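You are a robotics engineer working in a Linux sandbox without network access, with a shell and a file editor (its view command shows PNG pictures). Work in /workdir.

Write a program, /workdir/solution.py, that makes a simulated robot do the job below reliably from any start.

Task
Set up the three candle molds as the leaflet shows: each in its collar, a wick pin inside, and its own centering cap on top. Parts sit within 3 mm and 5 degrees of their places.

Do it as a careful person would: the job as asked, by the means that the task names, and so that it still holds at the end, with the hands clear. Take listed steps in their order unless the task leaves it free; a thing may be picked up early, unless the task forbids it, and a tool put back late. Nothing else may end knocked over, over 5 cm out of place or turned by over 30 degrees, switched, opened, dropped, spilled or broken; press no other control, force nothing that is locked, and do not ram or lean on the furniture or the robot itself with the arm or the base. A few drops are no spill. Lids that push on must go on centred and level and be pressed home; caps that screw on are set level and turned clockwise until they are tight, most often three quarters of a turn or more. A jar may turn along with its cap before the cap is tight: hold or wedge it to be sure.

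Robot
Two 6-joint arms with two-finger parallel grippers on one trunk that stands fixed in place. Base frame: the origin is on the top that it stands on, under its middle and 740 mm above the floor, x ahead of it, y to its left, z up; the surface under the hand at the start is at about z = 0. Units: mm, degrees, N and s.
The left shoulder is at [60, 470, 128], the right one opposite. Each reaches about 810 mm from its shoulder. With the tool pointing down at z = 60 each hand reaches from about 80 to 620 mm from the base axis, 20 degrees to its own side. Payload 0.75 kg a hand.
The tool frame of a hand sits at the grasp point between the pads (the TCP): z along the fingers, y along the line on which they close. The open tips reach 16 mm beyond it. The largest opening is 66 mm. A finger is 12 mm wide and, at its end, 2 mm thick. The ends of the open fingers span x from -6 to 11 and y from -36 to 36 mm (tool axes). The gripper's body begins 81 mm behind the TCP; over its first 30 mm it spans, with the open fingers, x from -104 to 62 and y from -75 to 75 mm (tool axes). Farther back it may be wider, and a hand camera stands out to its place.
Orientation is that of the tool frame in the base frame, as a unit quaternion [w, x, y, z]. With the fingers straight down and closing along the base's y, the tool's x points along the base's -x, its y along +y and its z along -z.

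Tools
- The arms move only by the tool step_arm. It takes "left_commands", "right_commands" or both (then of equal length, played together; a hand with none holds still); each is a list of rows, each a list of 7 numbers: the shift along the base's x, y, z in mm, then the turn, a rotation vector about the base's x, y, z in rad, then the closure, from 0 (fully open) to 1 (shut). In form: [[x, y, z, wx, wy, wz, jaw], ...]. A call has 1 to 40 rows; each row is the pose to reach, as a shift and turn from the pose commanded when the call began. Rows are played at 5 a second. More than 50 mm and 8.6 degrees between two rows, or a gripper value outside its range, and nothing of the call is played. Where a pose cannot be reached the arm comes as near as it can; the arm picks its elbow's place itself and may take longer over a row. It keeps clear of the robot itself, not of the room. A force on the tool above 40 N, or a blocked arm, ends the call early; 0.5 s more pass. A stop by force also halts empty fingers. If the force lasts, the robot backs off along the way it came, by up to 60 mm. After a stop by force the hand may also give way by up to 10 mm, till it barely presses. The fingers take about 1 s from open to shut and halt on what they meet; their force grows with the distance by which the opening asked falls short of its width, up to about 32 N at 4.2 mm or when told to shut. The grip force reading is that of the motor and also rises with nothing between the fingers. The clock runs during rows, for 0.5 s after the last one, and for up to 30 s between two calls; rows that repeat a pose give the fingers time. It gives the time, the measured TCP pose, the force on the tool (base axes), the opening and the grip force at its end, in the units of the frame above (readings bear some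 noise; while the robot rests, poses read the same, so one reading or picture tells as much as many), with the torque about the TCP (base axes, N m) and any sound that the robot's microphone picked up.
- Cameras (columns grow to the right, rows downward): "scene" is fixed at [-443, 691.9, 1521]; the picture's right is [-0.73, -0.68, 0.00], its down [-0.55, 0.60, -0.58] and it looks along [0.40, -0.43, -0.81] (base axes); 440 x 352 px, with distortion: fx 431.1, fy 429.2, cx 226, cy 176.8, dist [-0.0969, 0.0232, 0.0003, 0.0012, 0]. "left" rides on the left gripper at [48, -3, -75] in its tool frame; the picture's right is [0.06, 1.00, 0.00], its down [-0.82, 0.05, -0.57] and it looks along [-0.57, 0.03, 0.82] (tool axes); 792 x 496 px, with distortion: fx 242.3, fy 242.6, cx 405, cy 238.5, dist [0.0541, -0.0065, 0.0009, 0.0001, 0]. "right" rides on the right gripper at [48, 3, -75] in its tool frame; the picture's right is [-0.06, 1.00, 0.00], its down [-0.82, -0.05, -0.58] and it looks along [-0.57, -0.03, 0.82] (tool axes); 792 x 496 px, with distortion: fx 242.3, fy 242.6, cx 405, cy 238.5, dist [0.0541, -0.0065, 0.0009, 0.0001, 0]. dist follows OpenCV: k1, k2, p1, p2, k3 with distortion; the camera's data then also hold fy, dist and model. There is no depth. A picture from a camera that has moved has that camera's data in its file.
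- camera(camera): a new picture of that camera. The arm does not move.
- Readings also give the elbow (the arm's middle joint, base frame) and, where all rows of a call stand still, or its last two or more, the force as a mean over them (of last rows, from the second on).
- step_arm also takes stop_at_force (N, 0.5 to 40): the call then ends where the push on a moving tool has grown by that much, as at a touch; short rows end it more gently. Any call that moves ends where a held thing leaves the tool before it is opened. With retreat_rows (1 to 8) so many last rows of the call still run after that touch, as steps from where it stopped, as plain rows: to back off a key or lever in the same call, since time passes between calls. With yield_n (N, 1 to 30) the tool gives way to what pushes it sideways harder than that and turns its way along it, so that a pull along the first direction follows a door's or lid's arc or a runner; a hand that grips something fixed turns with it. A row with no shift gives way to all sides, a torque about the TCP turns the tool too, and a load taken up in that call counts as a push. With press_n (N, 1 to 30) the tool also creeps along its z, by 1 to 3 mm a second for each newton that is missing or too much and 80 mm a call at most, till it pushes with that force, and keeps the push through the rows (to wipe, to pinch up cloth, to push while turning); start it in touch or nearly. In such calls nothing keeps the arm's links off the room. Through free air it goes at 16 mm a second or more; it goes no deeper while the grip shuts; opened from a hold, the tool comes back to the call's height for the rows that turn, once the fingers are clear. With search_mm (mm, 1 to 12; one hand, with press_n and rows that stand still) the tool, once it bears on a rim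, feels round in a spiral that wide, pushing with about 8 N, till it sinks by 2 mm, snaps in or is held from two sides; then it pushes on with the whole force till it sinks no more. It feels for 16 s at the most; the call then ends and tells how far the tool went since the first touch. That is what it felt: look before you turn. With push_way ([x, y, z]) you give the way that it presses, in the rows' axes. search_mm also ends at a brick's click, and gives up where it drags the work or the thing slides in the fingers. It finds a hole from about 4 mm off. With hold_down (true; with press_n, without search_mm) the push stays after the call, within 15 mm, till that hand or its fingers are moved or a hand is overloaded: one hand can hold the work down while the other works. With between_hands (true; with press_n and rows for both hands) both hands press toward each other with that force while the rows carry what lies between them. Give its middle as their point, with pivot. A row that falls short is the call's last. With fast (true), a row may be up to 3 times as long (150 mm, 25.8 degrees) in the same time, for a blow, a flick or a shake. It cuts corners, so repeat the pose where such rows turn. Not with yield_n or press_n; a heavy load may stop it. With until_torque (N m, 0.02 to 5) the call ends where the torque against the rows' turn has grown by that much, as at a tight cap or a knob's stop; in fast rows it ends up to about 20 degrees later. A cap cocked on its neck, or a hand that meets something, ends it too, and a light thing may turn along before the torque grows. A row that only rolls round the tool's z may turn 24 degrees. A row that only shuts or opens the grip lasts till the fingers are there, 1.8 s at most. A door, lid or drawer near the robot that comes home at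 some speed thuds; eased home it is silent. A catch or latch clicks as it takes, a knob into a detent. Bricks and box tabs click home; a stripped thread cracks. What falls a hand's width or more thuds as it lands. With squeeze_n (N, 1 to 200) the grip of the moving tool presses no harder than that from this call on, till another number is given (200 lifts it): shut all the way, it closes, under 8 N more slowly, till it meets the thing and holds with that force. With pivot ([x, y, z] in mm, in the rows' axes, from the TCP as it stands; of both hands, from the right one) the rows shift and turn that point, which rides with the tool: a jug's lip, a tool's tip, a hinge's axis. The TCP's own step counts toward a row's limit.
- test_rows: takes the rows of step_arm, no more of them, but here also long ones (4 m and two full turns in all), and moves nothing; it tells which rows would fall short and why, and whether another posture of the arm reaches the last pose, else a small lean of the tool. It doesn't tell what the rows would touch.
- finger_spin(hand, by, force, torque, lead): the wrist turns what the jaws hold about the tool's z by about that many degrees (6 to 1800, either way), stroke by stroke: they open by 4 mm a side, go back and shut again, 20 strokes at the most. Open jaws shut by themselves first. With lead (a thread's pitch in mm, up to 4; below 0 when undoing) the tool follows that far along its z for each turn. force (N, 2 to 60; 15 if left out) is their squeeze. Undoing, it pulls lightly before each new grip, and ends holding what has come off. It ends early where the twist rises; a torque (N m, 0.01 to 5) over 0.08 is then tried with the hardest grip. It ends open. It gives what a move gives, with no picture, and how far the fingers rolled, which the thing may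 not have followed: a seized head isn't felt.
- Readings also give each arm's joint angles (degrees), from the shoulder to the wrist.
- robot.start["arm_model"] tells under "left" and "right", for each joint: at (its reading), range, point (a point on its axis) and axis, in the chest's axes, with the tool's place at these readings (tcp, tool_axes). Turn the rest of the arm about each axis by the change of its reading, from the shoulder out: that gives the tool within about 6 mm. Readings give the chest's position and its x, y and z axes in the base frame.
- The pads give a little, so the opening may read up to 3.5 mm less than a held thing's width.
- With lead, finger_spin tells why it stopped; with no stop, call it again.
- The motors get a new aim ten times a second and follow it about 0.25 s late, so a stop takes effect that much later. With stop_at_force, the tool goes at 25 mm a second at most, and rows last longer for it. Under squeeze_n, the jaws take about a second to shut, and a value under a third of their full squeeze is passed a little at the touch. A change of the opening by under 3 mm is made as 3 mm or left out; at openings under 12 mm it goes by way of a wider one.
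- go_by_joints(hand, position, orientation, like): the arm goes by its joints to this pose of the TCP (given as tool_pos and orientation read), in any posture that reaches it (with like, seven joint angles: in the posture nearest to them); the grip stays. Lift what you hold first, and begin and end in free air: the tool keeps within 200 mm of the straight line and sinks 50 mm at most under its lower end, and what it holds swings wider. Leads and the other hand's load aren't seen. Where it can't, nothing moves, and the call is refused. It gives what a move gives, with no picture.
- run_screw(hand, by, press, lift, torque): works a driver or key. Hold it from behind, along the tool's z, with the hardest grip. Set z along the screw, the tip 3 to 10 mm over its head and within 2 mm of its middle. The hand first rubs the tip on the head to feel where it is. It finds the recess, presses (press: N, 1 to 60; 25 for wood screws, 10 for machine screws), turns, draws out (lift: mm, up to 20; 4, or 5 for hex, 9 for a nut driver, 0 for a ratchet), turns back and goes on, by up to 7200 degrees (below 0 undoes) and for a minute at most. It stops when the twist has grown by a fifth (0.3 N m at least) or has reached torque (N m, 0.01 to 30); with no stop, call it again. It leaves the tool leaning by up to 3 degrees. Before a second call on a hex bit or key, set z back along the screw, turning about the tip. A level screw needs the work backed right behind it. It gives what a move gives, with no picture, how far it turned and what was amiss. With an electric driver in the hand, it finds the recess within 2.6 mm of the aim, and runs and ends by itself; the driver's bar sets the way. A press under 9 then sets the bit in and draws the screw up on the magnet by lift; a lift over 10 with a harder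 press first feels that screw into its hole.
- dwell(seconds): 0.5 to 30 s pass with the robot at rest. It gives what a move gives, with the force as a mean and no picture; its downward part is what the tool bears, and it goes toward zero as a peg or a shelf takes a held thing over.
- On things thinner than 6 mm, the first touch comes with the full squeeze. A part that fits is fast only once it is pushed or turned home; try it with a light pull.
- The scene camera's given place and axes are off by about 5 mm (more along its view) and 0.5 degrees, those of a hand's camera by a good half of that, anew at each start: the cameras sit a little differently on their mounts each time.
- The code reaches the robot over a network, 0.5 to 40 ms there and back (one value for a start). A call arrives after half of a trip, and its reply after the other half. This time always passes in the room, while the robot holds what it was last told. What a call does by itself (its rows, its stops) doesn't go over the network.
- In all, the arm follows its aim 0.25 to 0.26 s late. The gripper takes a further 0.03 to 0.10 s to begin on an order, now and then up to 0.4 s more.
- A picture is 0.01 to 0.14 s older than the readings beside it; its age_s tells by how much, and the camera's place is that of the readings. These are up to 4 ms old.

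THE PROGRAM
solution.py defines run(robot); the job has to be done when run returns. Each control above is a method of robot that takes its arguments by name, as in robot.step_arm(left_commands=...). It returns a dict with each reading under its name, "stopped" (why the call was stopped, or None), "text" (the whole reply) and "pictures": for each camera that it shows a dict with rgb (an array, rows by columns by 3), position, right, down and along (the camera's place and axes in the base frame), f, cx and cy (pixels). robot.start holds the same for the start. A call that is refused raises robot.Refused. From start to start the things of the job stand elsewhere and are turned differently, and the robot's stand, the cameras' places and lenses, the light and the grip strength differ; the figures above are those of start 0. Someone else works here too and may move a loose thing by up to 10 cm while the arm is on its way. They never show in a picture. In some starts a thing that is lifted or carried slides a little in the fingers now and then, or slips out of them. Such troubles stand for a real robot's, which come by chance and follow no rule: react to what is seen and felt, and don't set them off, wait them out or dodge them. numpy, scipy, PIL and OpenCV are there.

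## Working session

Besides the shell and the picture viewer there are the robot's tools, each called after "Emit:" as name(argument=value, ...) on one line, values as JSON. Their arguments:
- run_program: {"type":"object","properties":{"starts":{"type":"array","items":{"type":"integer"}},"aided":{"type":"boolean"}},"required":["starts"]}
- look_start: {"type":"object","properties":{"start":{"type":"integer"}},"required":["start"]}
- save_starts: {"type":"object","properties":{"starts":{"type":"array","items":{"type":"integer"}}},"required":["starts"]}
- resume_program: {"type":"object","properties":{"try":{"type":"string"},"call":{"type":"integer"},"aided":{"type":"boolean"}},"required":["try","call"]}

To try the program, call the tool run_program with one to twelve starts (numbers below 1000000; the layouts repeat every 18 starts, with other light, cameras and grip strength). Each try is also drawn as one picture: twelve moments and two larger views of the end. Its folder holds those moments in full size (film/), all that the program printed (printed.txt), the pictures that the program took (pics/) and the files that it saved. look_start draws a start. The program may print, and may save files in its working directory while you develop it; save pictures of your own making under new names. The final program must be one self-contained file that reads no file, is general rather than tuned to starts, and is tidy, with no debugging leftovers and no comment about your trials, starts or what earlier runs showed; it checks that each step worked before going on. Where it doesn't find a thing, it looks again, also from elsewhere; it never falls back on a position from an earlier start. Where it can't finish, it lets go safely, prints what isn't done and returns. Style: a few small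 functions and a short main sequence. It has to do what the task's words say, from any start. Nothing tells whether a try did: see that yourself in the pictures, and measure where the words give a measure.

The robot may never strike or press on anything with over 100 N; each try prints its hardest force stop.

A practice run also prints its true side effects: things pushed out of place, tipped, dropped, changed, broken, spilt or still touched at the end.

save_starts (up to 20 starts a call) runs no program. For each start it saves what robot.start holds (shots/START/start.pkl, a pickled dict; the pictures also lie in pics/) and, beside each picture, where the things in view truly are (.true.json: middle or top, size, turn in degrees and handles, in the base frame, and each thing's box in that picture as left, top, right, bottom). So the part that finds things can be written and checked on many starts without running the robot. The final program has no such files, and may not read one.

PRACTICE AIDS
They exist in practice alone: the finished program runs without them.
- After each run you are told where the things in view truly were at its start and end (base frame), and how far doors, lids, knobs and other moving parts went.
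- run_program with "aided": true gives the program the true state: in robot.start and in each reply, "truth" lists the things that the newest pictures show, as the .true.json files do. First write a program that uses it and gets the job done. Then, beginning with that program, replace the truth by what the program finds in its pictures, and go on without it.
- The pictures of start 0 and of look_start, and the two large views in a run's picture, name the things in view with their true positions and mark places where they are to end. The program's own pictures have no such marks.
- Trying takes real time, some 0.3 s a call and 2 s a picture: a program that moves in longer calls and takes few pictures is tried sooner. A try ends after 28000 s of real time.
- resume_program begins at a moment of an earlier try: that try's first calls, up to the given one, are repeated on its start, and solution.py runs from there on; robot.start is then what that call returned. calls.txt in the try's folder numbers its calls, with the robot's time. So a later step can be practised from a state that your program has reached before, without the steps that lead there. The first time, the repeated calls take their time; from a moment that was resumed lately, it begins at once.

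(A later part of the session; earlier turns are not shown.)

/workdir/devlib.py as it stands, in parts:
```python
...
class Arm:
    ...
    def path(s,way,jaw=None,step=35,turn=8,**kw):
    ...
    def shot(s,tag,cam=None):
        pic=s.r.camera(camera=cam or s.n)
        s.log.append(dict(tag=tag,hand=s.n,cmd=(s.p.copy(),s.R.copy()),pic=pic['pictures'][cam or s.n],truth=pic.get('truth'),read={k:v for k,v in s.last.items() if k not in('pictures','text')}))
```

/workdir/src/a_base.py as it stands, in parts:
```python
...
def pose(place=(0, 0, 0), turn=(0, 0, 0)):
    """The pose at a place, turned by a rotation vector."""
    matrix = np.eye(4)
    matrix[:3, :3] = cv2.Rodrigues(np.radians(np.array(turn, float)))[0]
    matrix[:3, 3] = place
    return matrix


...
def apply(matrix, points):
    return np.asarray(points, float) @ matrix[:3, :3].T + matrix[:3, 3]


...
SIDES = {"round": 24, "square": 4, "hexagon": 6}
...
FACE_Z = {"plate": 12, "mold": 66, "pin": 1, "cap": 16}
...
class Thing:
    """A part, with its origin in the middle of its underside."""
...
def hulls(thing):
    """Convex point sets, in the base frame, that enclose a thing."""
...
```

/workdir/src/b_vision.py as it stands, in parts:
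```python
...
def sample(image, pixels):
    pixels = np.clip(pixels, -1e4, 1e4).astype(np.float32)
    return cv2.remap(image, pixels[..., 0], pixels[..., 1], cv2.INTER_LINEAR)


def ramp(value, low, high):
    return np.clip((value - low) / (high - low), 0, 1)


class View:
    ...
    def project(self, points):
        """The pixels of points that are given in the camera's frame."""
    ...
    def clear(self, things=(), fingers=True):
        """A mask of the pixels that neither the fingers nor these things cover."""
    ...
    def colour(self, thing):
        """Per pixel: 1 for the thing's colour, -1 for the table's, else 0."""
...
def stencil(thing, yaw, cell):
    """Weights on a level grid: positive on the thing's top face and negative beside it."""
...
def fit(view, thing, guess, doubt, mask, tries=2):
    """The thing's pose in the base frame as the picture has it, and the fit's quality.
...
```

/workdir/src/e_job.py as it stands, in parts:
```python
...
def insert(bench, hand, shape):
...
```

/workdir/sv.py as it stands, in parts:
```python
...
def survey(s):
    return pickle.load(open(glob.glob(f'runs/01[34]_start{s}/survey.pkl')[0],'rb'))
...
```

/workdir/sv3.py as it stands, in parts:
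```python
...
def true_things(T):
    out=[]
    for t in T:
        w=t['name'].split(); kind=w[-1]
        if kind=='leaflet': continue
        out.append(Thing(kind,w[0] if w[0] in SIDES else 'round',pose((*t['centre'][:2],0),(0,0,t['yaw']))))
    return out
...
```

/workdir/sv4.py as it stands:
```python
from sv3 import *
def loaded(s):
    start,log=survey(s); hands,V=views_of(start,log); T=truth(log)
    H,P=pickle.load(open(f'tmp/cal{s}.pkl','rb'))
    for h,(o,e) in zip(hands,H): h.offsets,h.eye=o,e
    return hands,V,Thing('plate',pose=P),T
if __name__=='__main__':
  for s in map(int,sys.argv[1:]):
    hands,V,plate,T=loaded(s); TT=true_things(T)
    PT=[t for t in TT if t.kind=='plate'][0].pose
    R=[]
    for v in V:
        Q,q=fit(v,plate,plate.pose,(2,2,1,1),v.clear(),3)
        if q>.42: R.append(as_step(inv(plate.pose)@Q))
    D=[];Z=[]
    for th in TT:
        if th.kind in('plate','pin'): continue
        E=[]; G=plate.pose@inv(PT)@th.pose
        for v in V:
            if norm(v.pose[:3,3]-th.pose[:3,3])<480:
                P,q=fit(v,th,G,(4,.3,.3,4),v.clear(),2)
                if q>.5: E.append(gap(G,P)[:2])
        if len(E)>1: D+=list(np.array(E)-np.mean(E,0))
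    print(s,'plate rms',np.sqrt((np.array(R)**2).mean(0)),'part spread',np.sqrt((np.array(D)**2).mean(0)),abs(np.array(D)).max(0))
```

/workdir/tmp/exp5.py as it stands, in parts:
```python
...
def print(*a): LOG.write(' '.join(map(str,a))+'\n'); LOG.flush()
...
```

```bash
cd /workdir && cat > sv5.py <<'EOF'
from sv4 import *
def fused(views,layer,z,xs,ys):
    plane=np.stack(np.broadcast_arrays(xs,ys[:,None],z),-1); total=0; weight=0
    for v in views:
        local=apply(inv(v.pose),plane); px=v.project(local)
        w=sample(v.clear(),px)*(300/norm(local,axis=2))**4*(local[...,2]>0)
        total=total+w*sample(layer(v),px); weight=weight+w
    return (total/(weight[...,None]+.01) if np.ndim(total)==3 else total/(weight+.01)).astype(np.float32),weight
if __name__=='__main__':
    ims=[]
    for s in map(int,sys.argv[1:]):
        hands,V,plate,T=loaded(s)
        xs,ys=np.arange(-350,900,3.),np.arange(-850,850,3.)
        best=0;w=0
        plane=np.stack(np.broadcast_arrays(xs,ys[:,None],0),-1)
        for v in V:
            local=apply(inv(v.pose),plane); px=v.project(local)
            red,green,blue=np.moveaxis(np.log(v.rgb),2,0)
            table=ramp(np.hypot(red-green,blue-green),.33,.2)*ramp(green,-1.3,-.9)
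            m=sample(v.clear(),px)*(local[...,2]>0)
            best=np.maximum(best,sample(table,px)*m); w=np.maximum(w,m)
        im=np.dstack([(1-w)*160,best*255,best*255]).astype(np.uint8).copy()
        for t in T:
            c=(int((t['centre'][0]+350)/3),int((t['centre'][1]+850)/3)); cv2.circle(im,c,2,(0,0,255),-1)
            if t['name']=='leaflet': print(t['centre'],t['size'],t['yaw'])
        ims.append(im[::-1])
    cv2.imwrite('tmp/a.png',np.vstack([np.hstack(ims[i:i+4]) for i in range(0,len(ims),4)]))
EOF
python3 sv5.py 18 19 20 21 24 27 30 33
```

```text
[678.0, -87.0, 133.0] [420.0, 193.0, 265.0] -87.0
[620.0, -107.0, 133.0] [420.0, 193.0, 265.0] -100.0
[638.0, 41.0, 133.0] [420.0, 193.0, 265.0] -70.0
[628.0, -112.0, 133.0] [420.0, 193.0, 265.0] -93.0
[583.0, -85.0, 133.0] [420.0, 193.0, 265.0] -90.0
[-218.0, 36.0, 133.0] [420.0, 193.0, 265.0] 92.0
[561.0, 97.0, 133.0] [420.0, 193.0, 265.0] -98.0
[663.0, 16.0, 133.0] [420.0, 193.0, 265.0] -97.0
```

View /workdir/tmp/a.png

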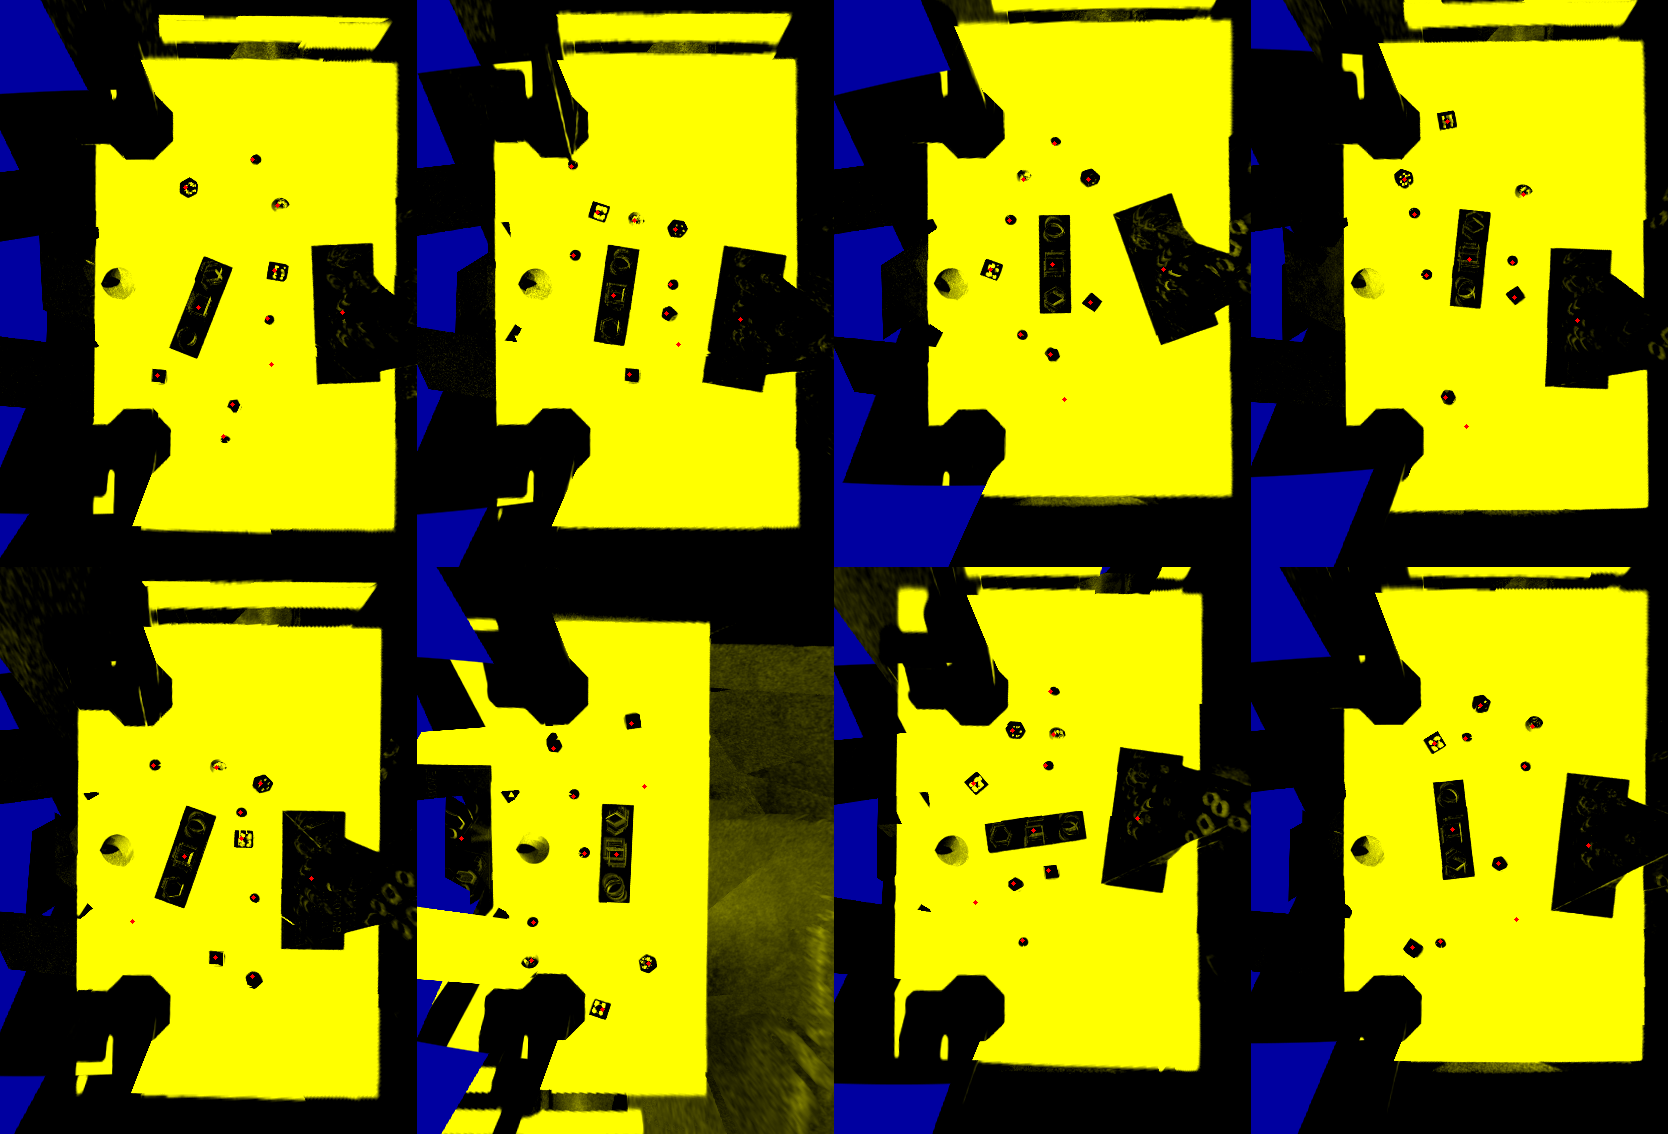

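```bash
cd /workdir
cat > sv6.py <<'EOF'
from sv5 import *
def cands(views,thing,middle,span,count):
    cell=2
    xs,ys=(np.arange(c-s,c+s,cell) for c,s in zip(middle[:2],span))
    top,_=fused(views,lambda v:v.colour(thing),FACE_Z[thing.kind],xs,ys)
    period={"round":1,"square":90,"hexagon":60}[thing.shape]; yaws=np.arange(0,period,7.5)
    scores=np.array([cv2.filter2D(top,-1,stencil(thing,yaw,cell),borderType=cv2.BORDER_CONSTANT) for yaw in yaws])
    best,found=scores.max(0),[]
    while len(found)<count and best.max()>.3:
        r,c=np.unravel_index(best.argmax(),best.shape)
        found.append((float(best[r,c]),pose((xs[c],ys[r],0),(0,0,yaws[scores[:,r,c].argmax()]))))
        cv2.circle(best,(int(c),int(r)),int(35/cell),0,-1)
    return found
if __name__=='__main__':
  for s in map(int,sys.argv[1:]):
    hands,V,plate,T=loaded(s); TT=true_things(T); PT=[t for t in TT if t.kind=='plate'][0].pose
    M={id(v):v.clear() for v in V}
    for kind,shape in [('mold',k) for k in SIDES]+[('cap',k) for k in SIDES]+[('pin','round')]:
        th=Thing(kind,shape); out=[]
        for sc,g in cands(V,th,(240,0),(330,660),7 if shape=='round' else 3):
            th.pose=g; pts=np.concatenate(hulls(th))
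            def worth(v):
                L=apply(inv(v.pose),pts); return sample(M[id(v)],v.project(L)[None]).mean()**2/norm(L[0])*(L[0,2]>0)
            vs=sorted(V,key=worth)[-3:]
            q=[fit(v,th,g,(2.5,1,.5,4 if shape!='round' else 25),M[id(v)],1)[1] for v in vs]
            d,t=min(((norm((plate.pose@inv(PT)@t.pose)[:2,3]-g[:2,3]),t) for t in TT),key=lambda r:r[0])
            ok=t.kind==kind and t.shape==shape and d<12
            out.append((ok,sc,np.mean(sorted(q)[1:]),f'{t.shape[0]}{t.kind}' if d<40 else '-'))
        good=[f'{o[1]:.2f}/{o[2]:.2f}' for o in out if o[0]]; bad=sorted([o for o in out if not o[0]],key=lambda o:-o[1]*o[2])[:2]
        print(s,shape[:3],kind,'GOOD',*good,'| bad',*[f'{o[1]:.2f}/{o[2]:.2f}{o[3]}' for o in bad])
EOF
time (OMP_NUM_THREADS=1 python3 sv6.py $(seq 18 26) > tmp/o1 &  OMP_NUM_THREADS=1 python3 sv6.py $(seq 27 35) > tmp/o2; wait); cat tmp/o1 tmp/o2 | sort -k2,3 -s | cut -c1-110
```

```text
18 hex cap GOOD 0.69/0.67 | bad 0.36/0.38rcap 0.41/0.16hmold
19 hex cap GOOD 0.65/0.61 | bad 0.36/0.36rcap 0.40/0.15hmold
20 hex cap GOOD 0.70/0.64 | bad 0.37/0.38rcap 0.38/0.17hmold
21 hex cap GOOD 0.64/0.61 | bad 0.34/0.34rcap 0.50/0.15hmold
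22 hex cap GOOD 0.65/0.63 | bad 0.35/0.36rcap 0.35/0.14hmold
23 hex cap GOOD 0.67/0.60 | bad 0.34/0.31rcap
24 hex cap GOOD 0.70/0.63 | bad 0.35/0.36rcap 0.49/0.16hmold
25 hex cap GOOD 0.64/0.65 | bad 0.35/0.37rcap 0.38/0.14hmold
26 hex cap GOOD 0.68/0.66 | bad 0.35/0.37rcap 0.34/0.13hmold
27 hex cap GOOD 0.60/0.62 | bad 0.53/0.15hmold 0.36/0.16-
28 hex cap GOOD 0.74/0.66 | bad 0.35/0.41rcap 0.35/0.13hmold
29 hex cap GOOD 0.64/0.68 | bad 0.34/0.40rcap 0.43/0.17hmold
30 hex cap GOOD 0.65/0.62 | bad 0.36/0.30rcap 0.42/0.17hmold
31 hex cap GOOD 0.73/0.67 | bad 0.36/0.39rcap 0.35/0.16hmold
32 hex cap GOOD 0.66/0.64 | bad 0.34/0.37rcap 0.38/0.14hmold
33 hex cap GOOD 0.73/0.61 | bad 0.34/0.42rcap 0.34/0.15hmold
34 hex cap GOOD 0.63/0.62 | bad 0.35/0.38rcap 0.36/0.17hmold
35 hex cap GOOD 0.68/0.63 | bad 0.36/0.33rcap 0.45/0.13hmold
18 hex mold GOOD 0.77/0.56 | bad 0.40/0.28rmold
19 hex mold GOOD 0.65/0.47 | bad 0.30/0.26rmold 0.39/0.09-
20 hex mold GOOD 0.75/0.53 | bad 0.40/0.19rmold
21 hex mold GOOD 0.74/0.56 | bad 0.41/0.31rmold 0.37/0.24hcap
22 hex mold GOOD 0.57/0.52 | bad 0.40/0.30rmold 0.34/0.24hcap
23 hex mold GOOD 0.81/0.63 | bad 0.41/0.27rmold 0.36/0.27hcap
24 hex mold GOOD 0.80/0.53 | bad 0.41/0.31rmold 0.31/0.15rpin
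25 hex mold GOOD 0.65/0.55 | bad 0.41/0.29rmold 0.38/0.06-
26 hex mold GOOD 0.68/0.55 | bad 0.39/0.29rmold 0.31/0.05-
27 hex mold GOOD 0.74/0.53 | bad 0.40/0.25rmold 0.37/0.19rcap
28 hex mold GOOD 0.71/0.50 | bad 0.41/0.26rmold 0.31/0.29smold
29 hex mold GOOD 0.74/0.47 | bad 0.39/0.35rmold 0.31/0.30hcap
30 hex mold GOOD 0.70/0.50 | bad 0.39/0.27hcap 0.42/0.23rmold
31 hex mold GOOD 0.72/0.52 | bad 0.40/0.37rmold 0.30/0.27hcap
32 hex mold GOOD 0.69/0.47 | bad 0.41/0.34rmold
33 hex mold GOOD 0.68/0.52 | bad 0.38/0.24rmold 0.30/0.29hcap
34 hex mold GOOD 0.77/0.54 | bad 0.41/0.30rmold 0.40/0.28hcap
35 hex mold GOOD 0.57/0.54 | bad 0.41/0.31rmold 0.39/0.24hcap
18 rou cap GOOD 0.75/0.61 | bad 0.44/0.44hcap
19 rou cap GOOD 0.80/0.68 | bad 0.35/0.40hcap
20 rou cap GOOD 0.81/0.67 | bad 0.36/0.42hcap 0.32/0.14-
21 rou cap GOOD 0.76/0.63 | bad 0.46/0.38hcap 0.31/0.18hmold
22 rou cap GOOD 0.79/0.68 | bad 0.42/0.44hcap
23 rou cap GOOD 0.77/0.65 | bad 0.37/0.44hcap 0.34/0.15-
24 rou cap GOOD 0.78/0.71 | bad 0.34/0.43hcap 0.31/0.23hmold
25 rou cap GOOD 0.79/0.63 | bad 0.34/0.41hcap 0.34/0.18-
26 rou cap GOOD 0.79/0.60 | bad 0.32/0.43hcap
27 rou cap GOOD 0.79/0.60 | bad 0.44/0.38hcap 0.31/0.20hmold
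28 rou cap GOOD 0.77/0.65 | bad 0.37/0.39hcap
29 rou cap GOOD 0.73/0.64 | bad 0.38/0.47hcap
30 rou cap GOOD 0.79/0.63 | bad 0.37/0.44hcap
31 rou cap GOOD 0.79/0.65 | bad 0.43/0.39hcap
32 rou cap GOOD 0.78/0.56 | bad 0.42/0.40hcap
33 rou cap GOOD 0.74/0.65 | bad 0.34/0.38hcap
34 rou cap GOOD 0.78/0.64 | bad 0.44/0.46hcap
35 rou cap GOOD 0.80/0.66 | bad 0.44/0.42hcap
18 rou mold GOOD 0.87/0.44 | bad 0.38/0.39hmold 0.33/0.16-
19 rou mold GOOD 0.64/0.38 | bad 0.35/0.36hmold 0.51/0.15-
20 rou mold GOOD 0.87/0.53 | bad 0.37/0.37hmold 0.37/0.12-
21 rou mold GOOD 0.90/0.52 | bad 0.36/0.40hmold 0.35/0.13-
22 rou mold GOOD 0.87/0.53 | bad 0.35/0.45hmold 0.34/0.12-
23 rou mold GOOD 0.88/0.56 | bad 0.39/0.35hmold 0.34/0.22-
24 rou mold GOOD 0.88/0.56 | bad 0.41/0.37hmold 0.32/0.13-
25 rou mold GOOD 0.88/0.57 | bad 0.33/0.45hmold 0.36/0.25rcap
26 rou mold GOOD 0.80/0.50 | bad 0.34/0.49hmold 0.33/0.15-
27 rou mold GOOD 0.86/0.48 | bad 0.74/0.21rcap 0.42/0.23-
28 rou mold GOOD 0.89/0.53 | bad 0.36/0.47hmold 0.34/0.19-
29 rou mold GOOD 0.86/0.59 | bad 0.37/0.37hmold 0.39/0.10-
30 rou mold GOOD 0.90/0.48 | bad 0.35/0.43hmold 0.32/0.11-
31 rou mold GOOD 0.86/0.57 | bad 0.37/0.40hmold 0.31/0.08-
32 rou mold GOOD 0.89/0.50 | bad 0.34/0.32hmold 0.33/0.24rcap
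33 rou mold GOOD 0.80/0.42 | bad 0.50/0.28rcap 0.33/0.37hmold
34 rou mold GOOD 0.88/0.53 | bad 0.38/0.33hmold 0.39/0.18-
35 rou mold GOOD 0.89/0.47 | bad 0.34/0.18- 0.36/0.08-
18 rou pin GOOD 0.80/0.75 0.79/0.74 0.77/0.76 | bad 0.43/0.19rcap 0.42/0.12-
19 rou pin GOOD 0.90/0.74 0.78/0.73 0.75/0.75 | bad 0.41/0.23rcap 0.42/0.16-
20 rou pin GOOD 0.89/0.77 0.84/0.79 0.83/0.70 | bad 0.40/0.12- 0.42/0.10-
21 rou pin GOOD 0.90/0.80 0.88/0.76 0.82/0.75 | bad 0.41/0.20- 0.41/0.11-
22 rou pin GOOD 0.84/0.77 0.79/0.69 0.65/0.68 | bad 0.47/0.23- 0.40/0.13-
23 rou pin GOOD 0.83/0.71 0.78/0.73 0.75/0.75 | bad 0.42/0.11- 0.42/0.09-
24 rou pin GOOD 0.86/0.74 0.81/0.72 0.79/0.76 | bad 0.40/0.17- 0.41/0.15-
25 rou pin GOOD 0.83/0.75 0.83/0.70 0.83/0.74 | bad 0.42/0.12- 0.41/0.12-
26 rou pin GOOD 0.90/0.76 0.81/0.80 0.79/0.77 | bad 0.40/0.12- 0.41/0.12-
27 rou pin GOOD 0.83/0.59 0.80/0.73 0.77/0.67 | bad 0.42/0.18- 0.42/0.15-
28 rou pin GOOD 0.85/0.76 0.80/0.79 0.77/0.76 | bad 0.41/0.20rcap 0.43/0.12-
29 rou pin GOOD 0.85/0.75 0.80/0.72 0.72/0.73 | bad 0.42/0.24- 0.43/0.20rcap
30 rou pin GOOD 0.82/0.72 0.82/0.71 0.79/0.69 | bad 0.41/0.13- 0.42/0.08-
31 rou pin GOOD 0.89/0.74 0.85/0.69 0.83/0.68 | bad 0.43/0.21rcap 0.40/0.16-
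32 rou pin GOOD 0.85/0.83 0.81/0.78 0.72/0.74 | bad 0.42/0.13- 0.41/0.12-
33 rou pin GOOD 0.84/0.77 0.83/0.75 0.77/0.70 | bad 0.42/0.11- 0.40/0.10-
34 rou pin GOOD 0.85/0.68 0.78/0.75 0.76/0.75 | bad 0.42/0.19rcap 0.42/0.14-
35 rou pin GOOD 0.88/0.75 0.80/0.71 0.77/0.79 | bad 0.43/0.15- 0.41/0.15-
18 squ cap GOOD 0.67/0.60 | bad 0.32/0.23hcap 0.42/0.17smold
19 squ cap GOOD 0.69/0.64 | bad 0.31/0.30hcap 0.42/0.13smold
20 squ cap GOOD 0.57/0.63 | bad 0.31/0.23hcap 0.43/0.15smold
21 squ cap GOOD 0.80/0.65 | bad 0.31/0.32hcap 0.47/0.19smold
22 squ cap GOOD 0.74/0.62 | bad 0.32/0.32hcap 0.41/0.17smold
23 squ cap GOOD 0.70/0.61 | bad 0.61/0.19smold 0.32/0.33hcap
24 squ cap GOOD 0.72/0.59 | bad 0.32/0.35hcap 0.42/0.14smold
25 squ cap GOOD 0.61/0.64 | bad 0.31/0.34hcap 0.44/0.14smold
26 squ cap GOOD 0.78/0.59 | bad 0.31/0.29hcap 0.51/0.16smold
27 squ cap GOOD 0.75/0.60 | bad 0.31/0.32hcap 0.51/0.12smold
28 squ cap GOOD 0.69/0.62 | bad 0.33/0.33hcap 0.58/0.18smold
29 squ cap GOOD 0.66/0.66 | bad 0.30/0.32hcap 0.49/0.18smold
30 squ cap GOOD 0.64/0.60 | bad 0.46/0.23smold 0.31/0.30hcap
31 squ cap GOOD 0.67/0.65 | bad 0.52/0.18smold 0.32/0.28hcap
32 squ cap GOOD 0.56/0.63 | bad 0.49/0.20smold 0.31/0.26hcap
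33 squ cap GOOD 0.67/0.70 | bad 0.32/0.35hcap 0.47/0.18smold
34 squ cap GOOD 0.69/0.62 | bad 0.56/0.22smold
35 squ cap GOOD 0.65/0.62 | bad 0.31/0.31hcap 0.54/0.17smold
18 squ mold GOOD 0.68/0.55 | bad 0.36/0.23rmold 0.42/0.14-
19 squ mold GOOD 0.66/0.49 | bad 0.30/0.26hmold
20 squ mold GOOD 0.67/0.53 | bad 0.36/0.16rmold 0.35/0.09-
21 squ mold GOOD 0.61/0.53 | bad 0.42/0.28scap 0.37/0.23rmold
22 squ mold GOOD 0.65/0.50 | bad 0.36/0.19rmold
23 squ mold GOOD 0.75/0.57 | bad 0.37/0.24hmold 0.39/0.21-
24 squ mold GOOD 0.67/0.56 | bad 0.37/0.31rmold 0.37/0.29hmold
25 squ mold GOOD 0.56/0.57 | bad 0.44/0.25scap 0.37/0.20rmold
26 squ mold GOOD 0.65/0.62 | bad 0.39/0.31scap 0.34/0.17rmold
27 squ mold GOOD 0.67/0.54 | bad 0.37/0.25scap 0.36/0.19rmold
28 squ mold GOOD 0.68/0.50 | bad 0.35/0.21scap 0.37/0.15rmold
29 squ mold GOOD 0.64/0.58 | bad 0.35/0.24hmold 0.36/0.22rmold
30 squ mold GOOD 0.75/0.59 | bad 0.34/0.26hmold 0.38/0.21rmold
31 squ mold GOOD 0.62/0.61 | bad 0.36/0.22rmold 0.37/0.11-
32 squ mold GOOD 0.64/0.56 | bad 0.37/0.21rmold 0.32/0.22hmold
33 squ mold GOOD 0.68/0.63 | bad 0.33/0.34scap 0.35/0.24rmold
34 squ mold GOOD 0.68/0.56 | bad 0.37/0.22rmold 0.35/0.21hmold
35 squ mold GOOD 0.75/0.57 | bad 0.36/0.17rmold
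real	0m50.116s
user	1m37.254s
sys	0m1.197s
```

```bash
cd /workdir && cat > sv7.py <<'EOF'
from sv5 import *
from scipy.ndimage import binary_opening,binary_dilation
import time
ims=[]
for s in map(int,sys.argv[1:]):
    hands,V,plate,T=loaded(s); t0=time.time()
    grid=np.moveaxis(np.mgrid[-300:750:12,-750:750:12,0:290:12],0,-1); flat=grid.reshape(len(grid),-1,3); free=0
    for v in V:
        local=apply(inv(v.pose),flat); px=v.project(local)
        red,green,blue=np.moveaxis(np.log(v.rgb),2,0)
        table=ramp(np.hypot(red-green,blue-green),.33,.2)*ramp(green,-1.3,-.9)
        free=np.maximum(free,sample(table*v.clear(),px)*(local[...,2]>0))
    H=np.cumprod(free.reshape(grid.shape[:3])<.6,2).sum(2)*12
    big=binary_dilation(binary_opening(H>0,np.ones((11,11))),iterations=2)
    im=cv2.applyColorMap(np.clip(H*.85,0,255).astype(np.uint8),cv2.COLORMAP_JET); im[~big]//=3
    im=cv2.resize(im.transpose(1,0,2),None,fx=4,fy=4,interpolation=cv2.INTER_NEAREST).copy()
    for t in T: cv2.circle(im,(int((t['centre'][0]+306)/3),int((t['centre'][1]+756)/3)),3,(255,255,255),-1)
    ims.append(im[::-1]); 
print(time.time()-t0)
cv2.imwrite('tmp/a.png',np.vstack([np.hstack(ims[i:i+4]) for i in range(0,len(ims),4)]))
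print(survey(18)[0]['arm_model']['left']['range'])
EOF
python3 sv7.py 18 19 20 21 24 27 30 33
```

```text
0.16346025466918945
[[-175.0, 175.0], [-104.0, 70.0], [0.0, 0.0], [2.0, 178.0], [-175.0, 175.0], [-105.0, 126.0], [-175.0, 175.0]]
```

View /workdir/tmp/a.png

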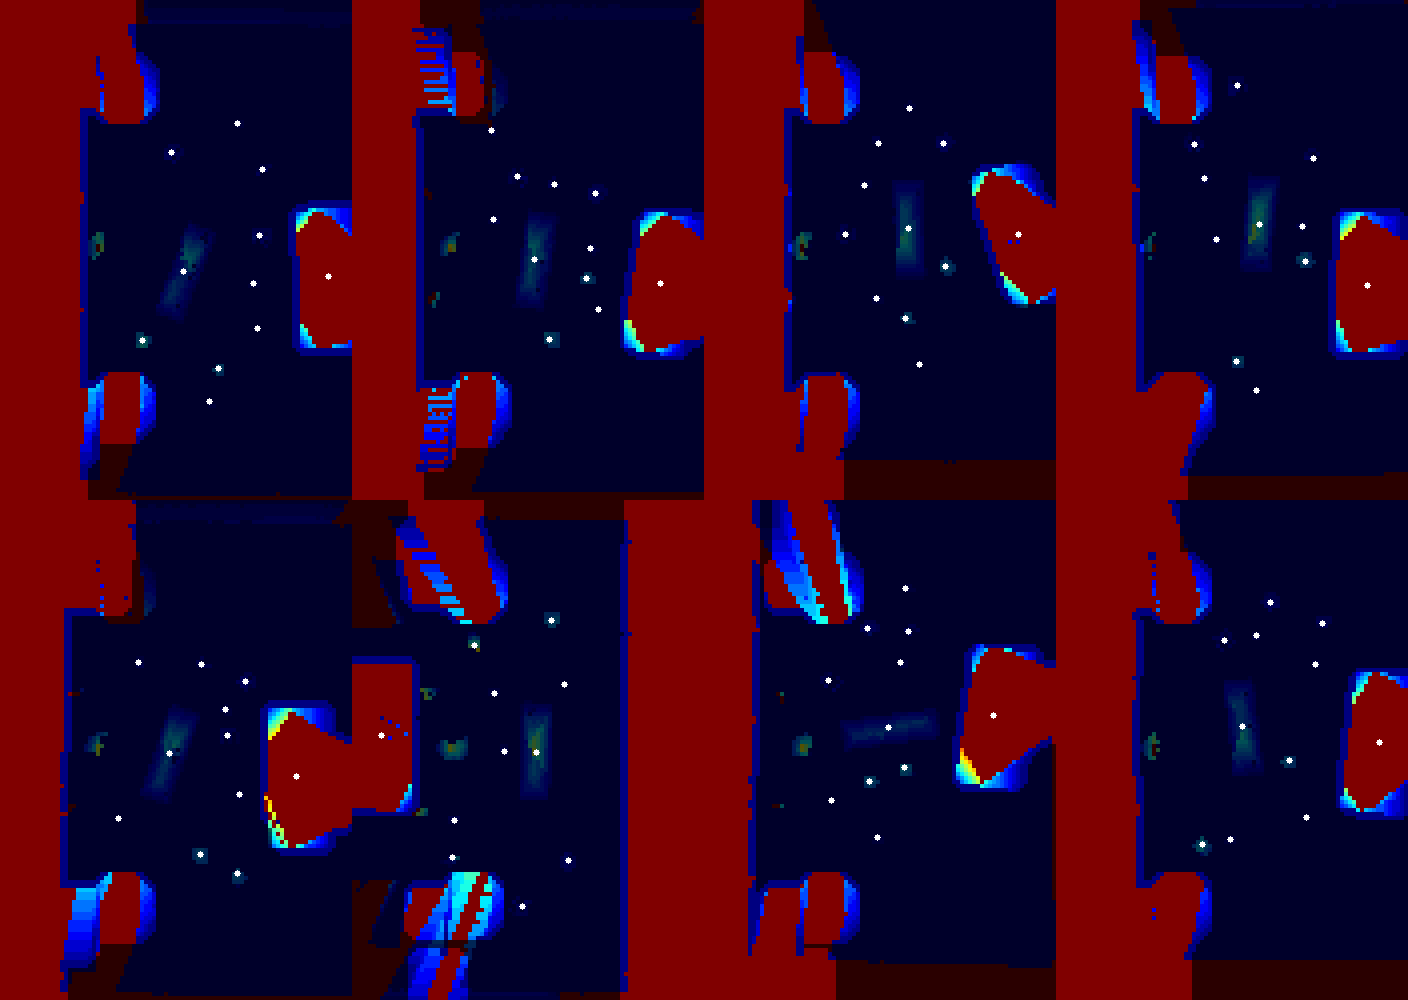

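```bash
cd /workdir && cat > tmp/lf.py <<'EOF'
import sys; sys.path.insert(0,'.')
from sv5 import *
hands,V,plate,T=loaded(30); t=[t for t in T if t['name']=='leaflet'][0]
L=pose((*t['centre'][:2],0),(0,0,t['yaw'])); ims=[]
for v in (V[3],V[4],V[10],V[12]):
    im=v.shot['rgb'][:,:,::-1].copy()
    for back,c in ((0,(0,0,255)),(60,(0,255,0)),(120,(255,0,0)),(190,(255,0,255))):
        for x in(-210,210):
            P=np.linspace((x,-96,0),(x,-96+back,265),40)
            for u in v.project(apply(inv(v.pose)@L,P)):
                if abs(u).max()<3000: cv2.circle(im,tuple(np.rint(u).astype(int)),1,c,-1)
    ims.append(im[::-1,::-1])
cv2.imwrite('tmp/a.png',np.vstack([np.hstack(ims[:2]),np.hstack(ims[2:])]))
EOF
python3 tmp/lf.py
```

```text
(no output)
```

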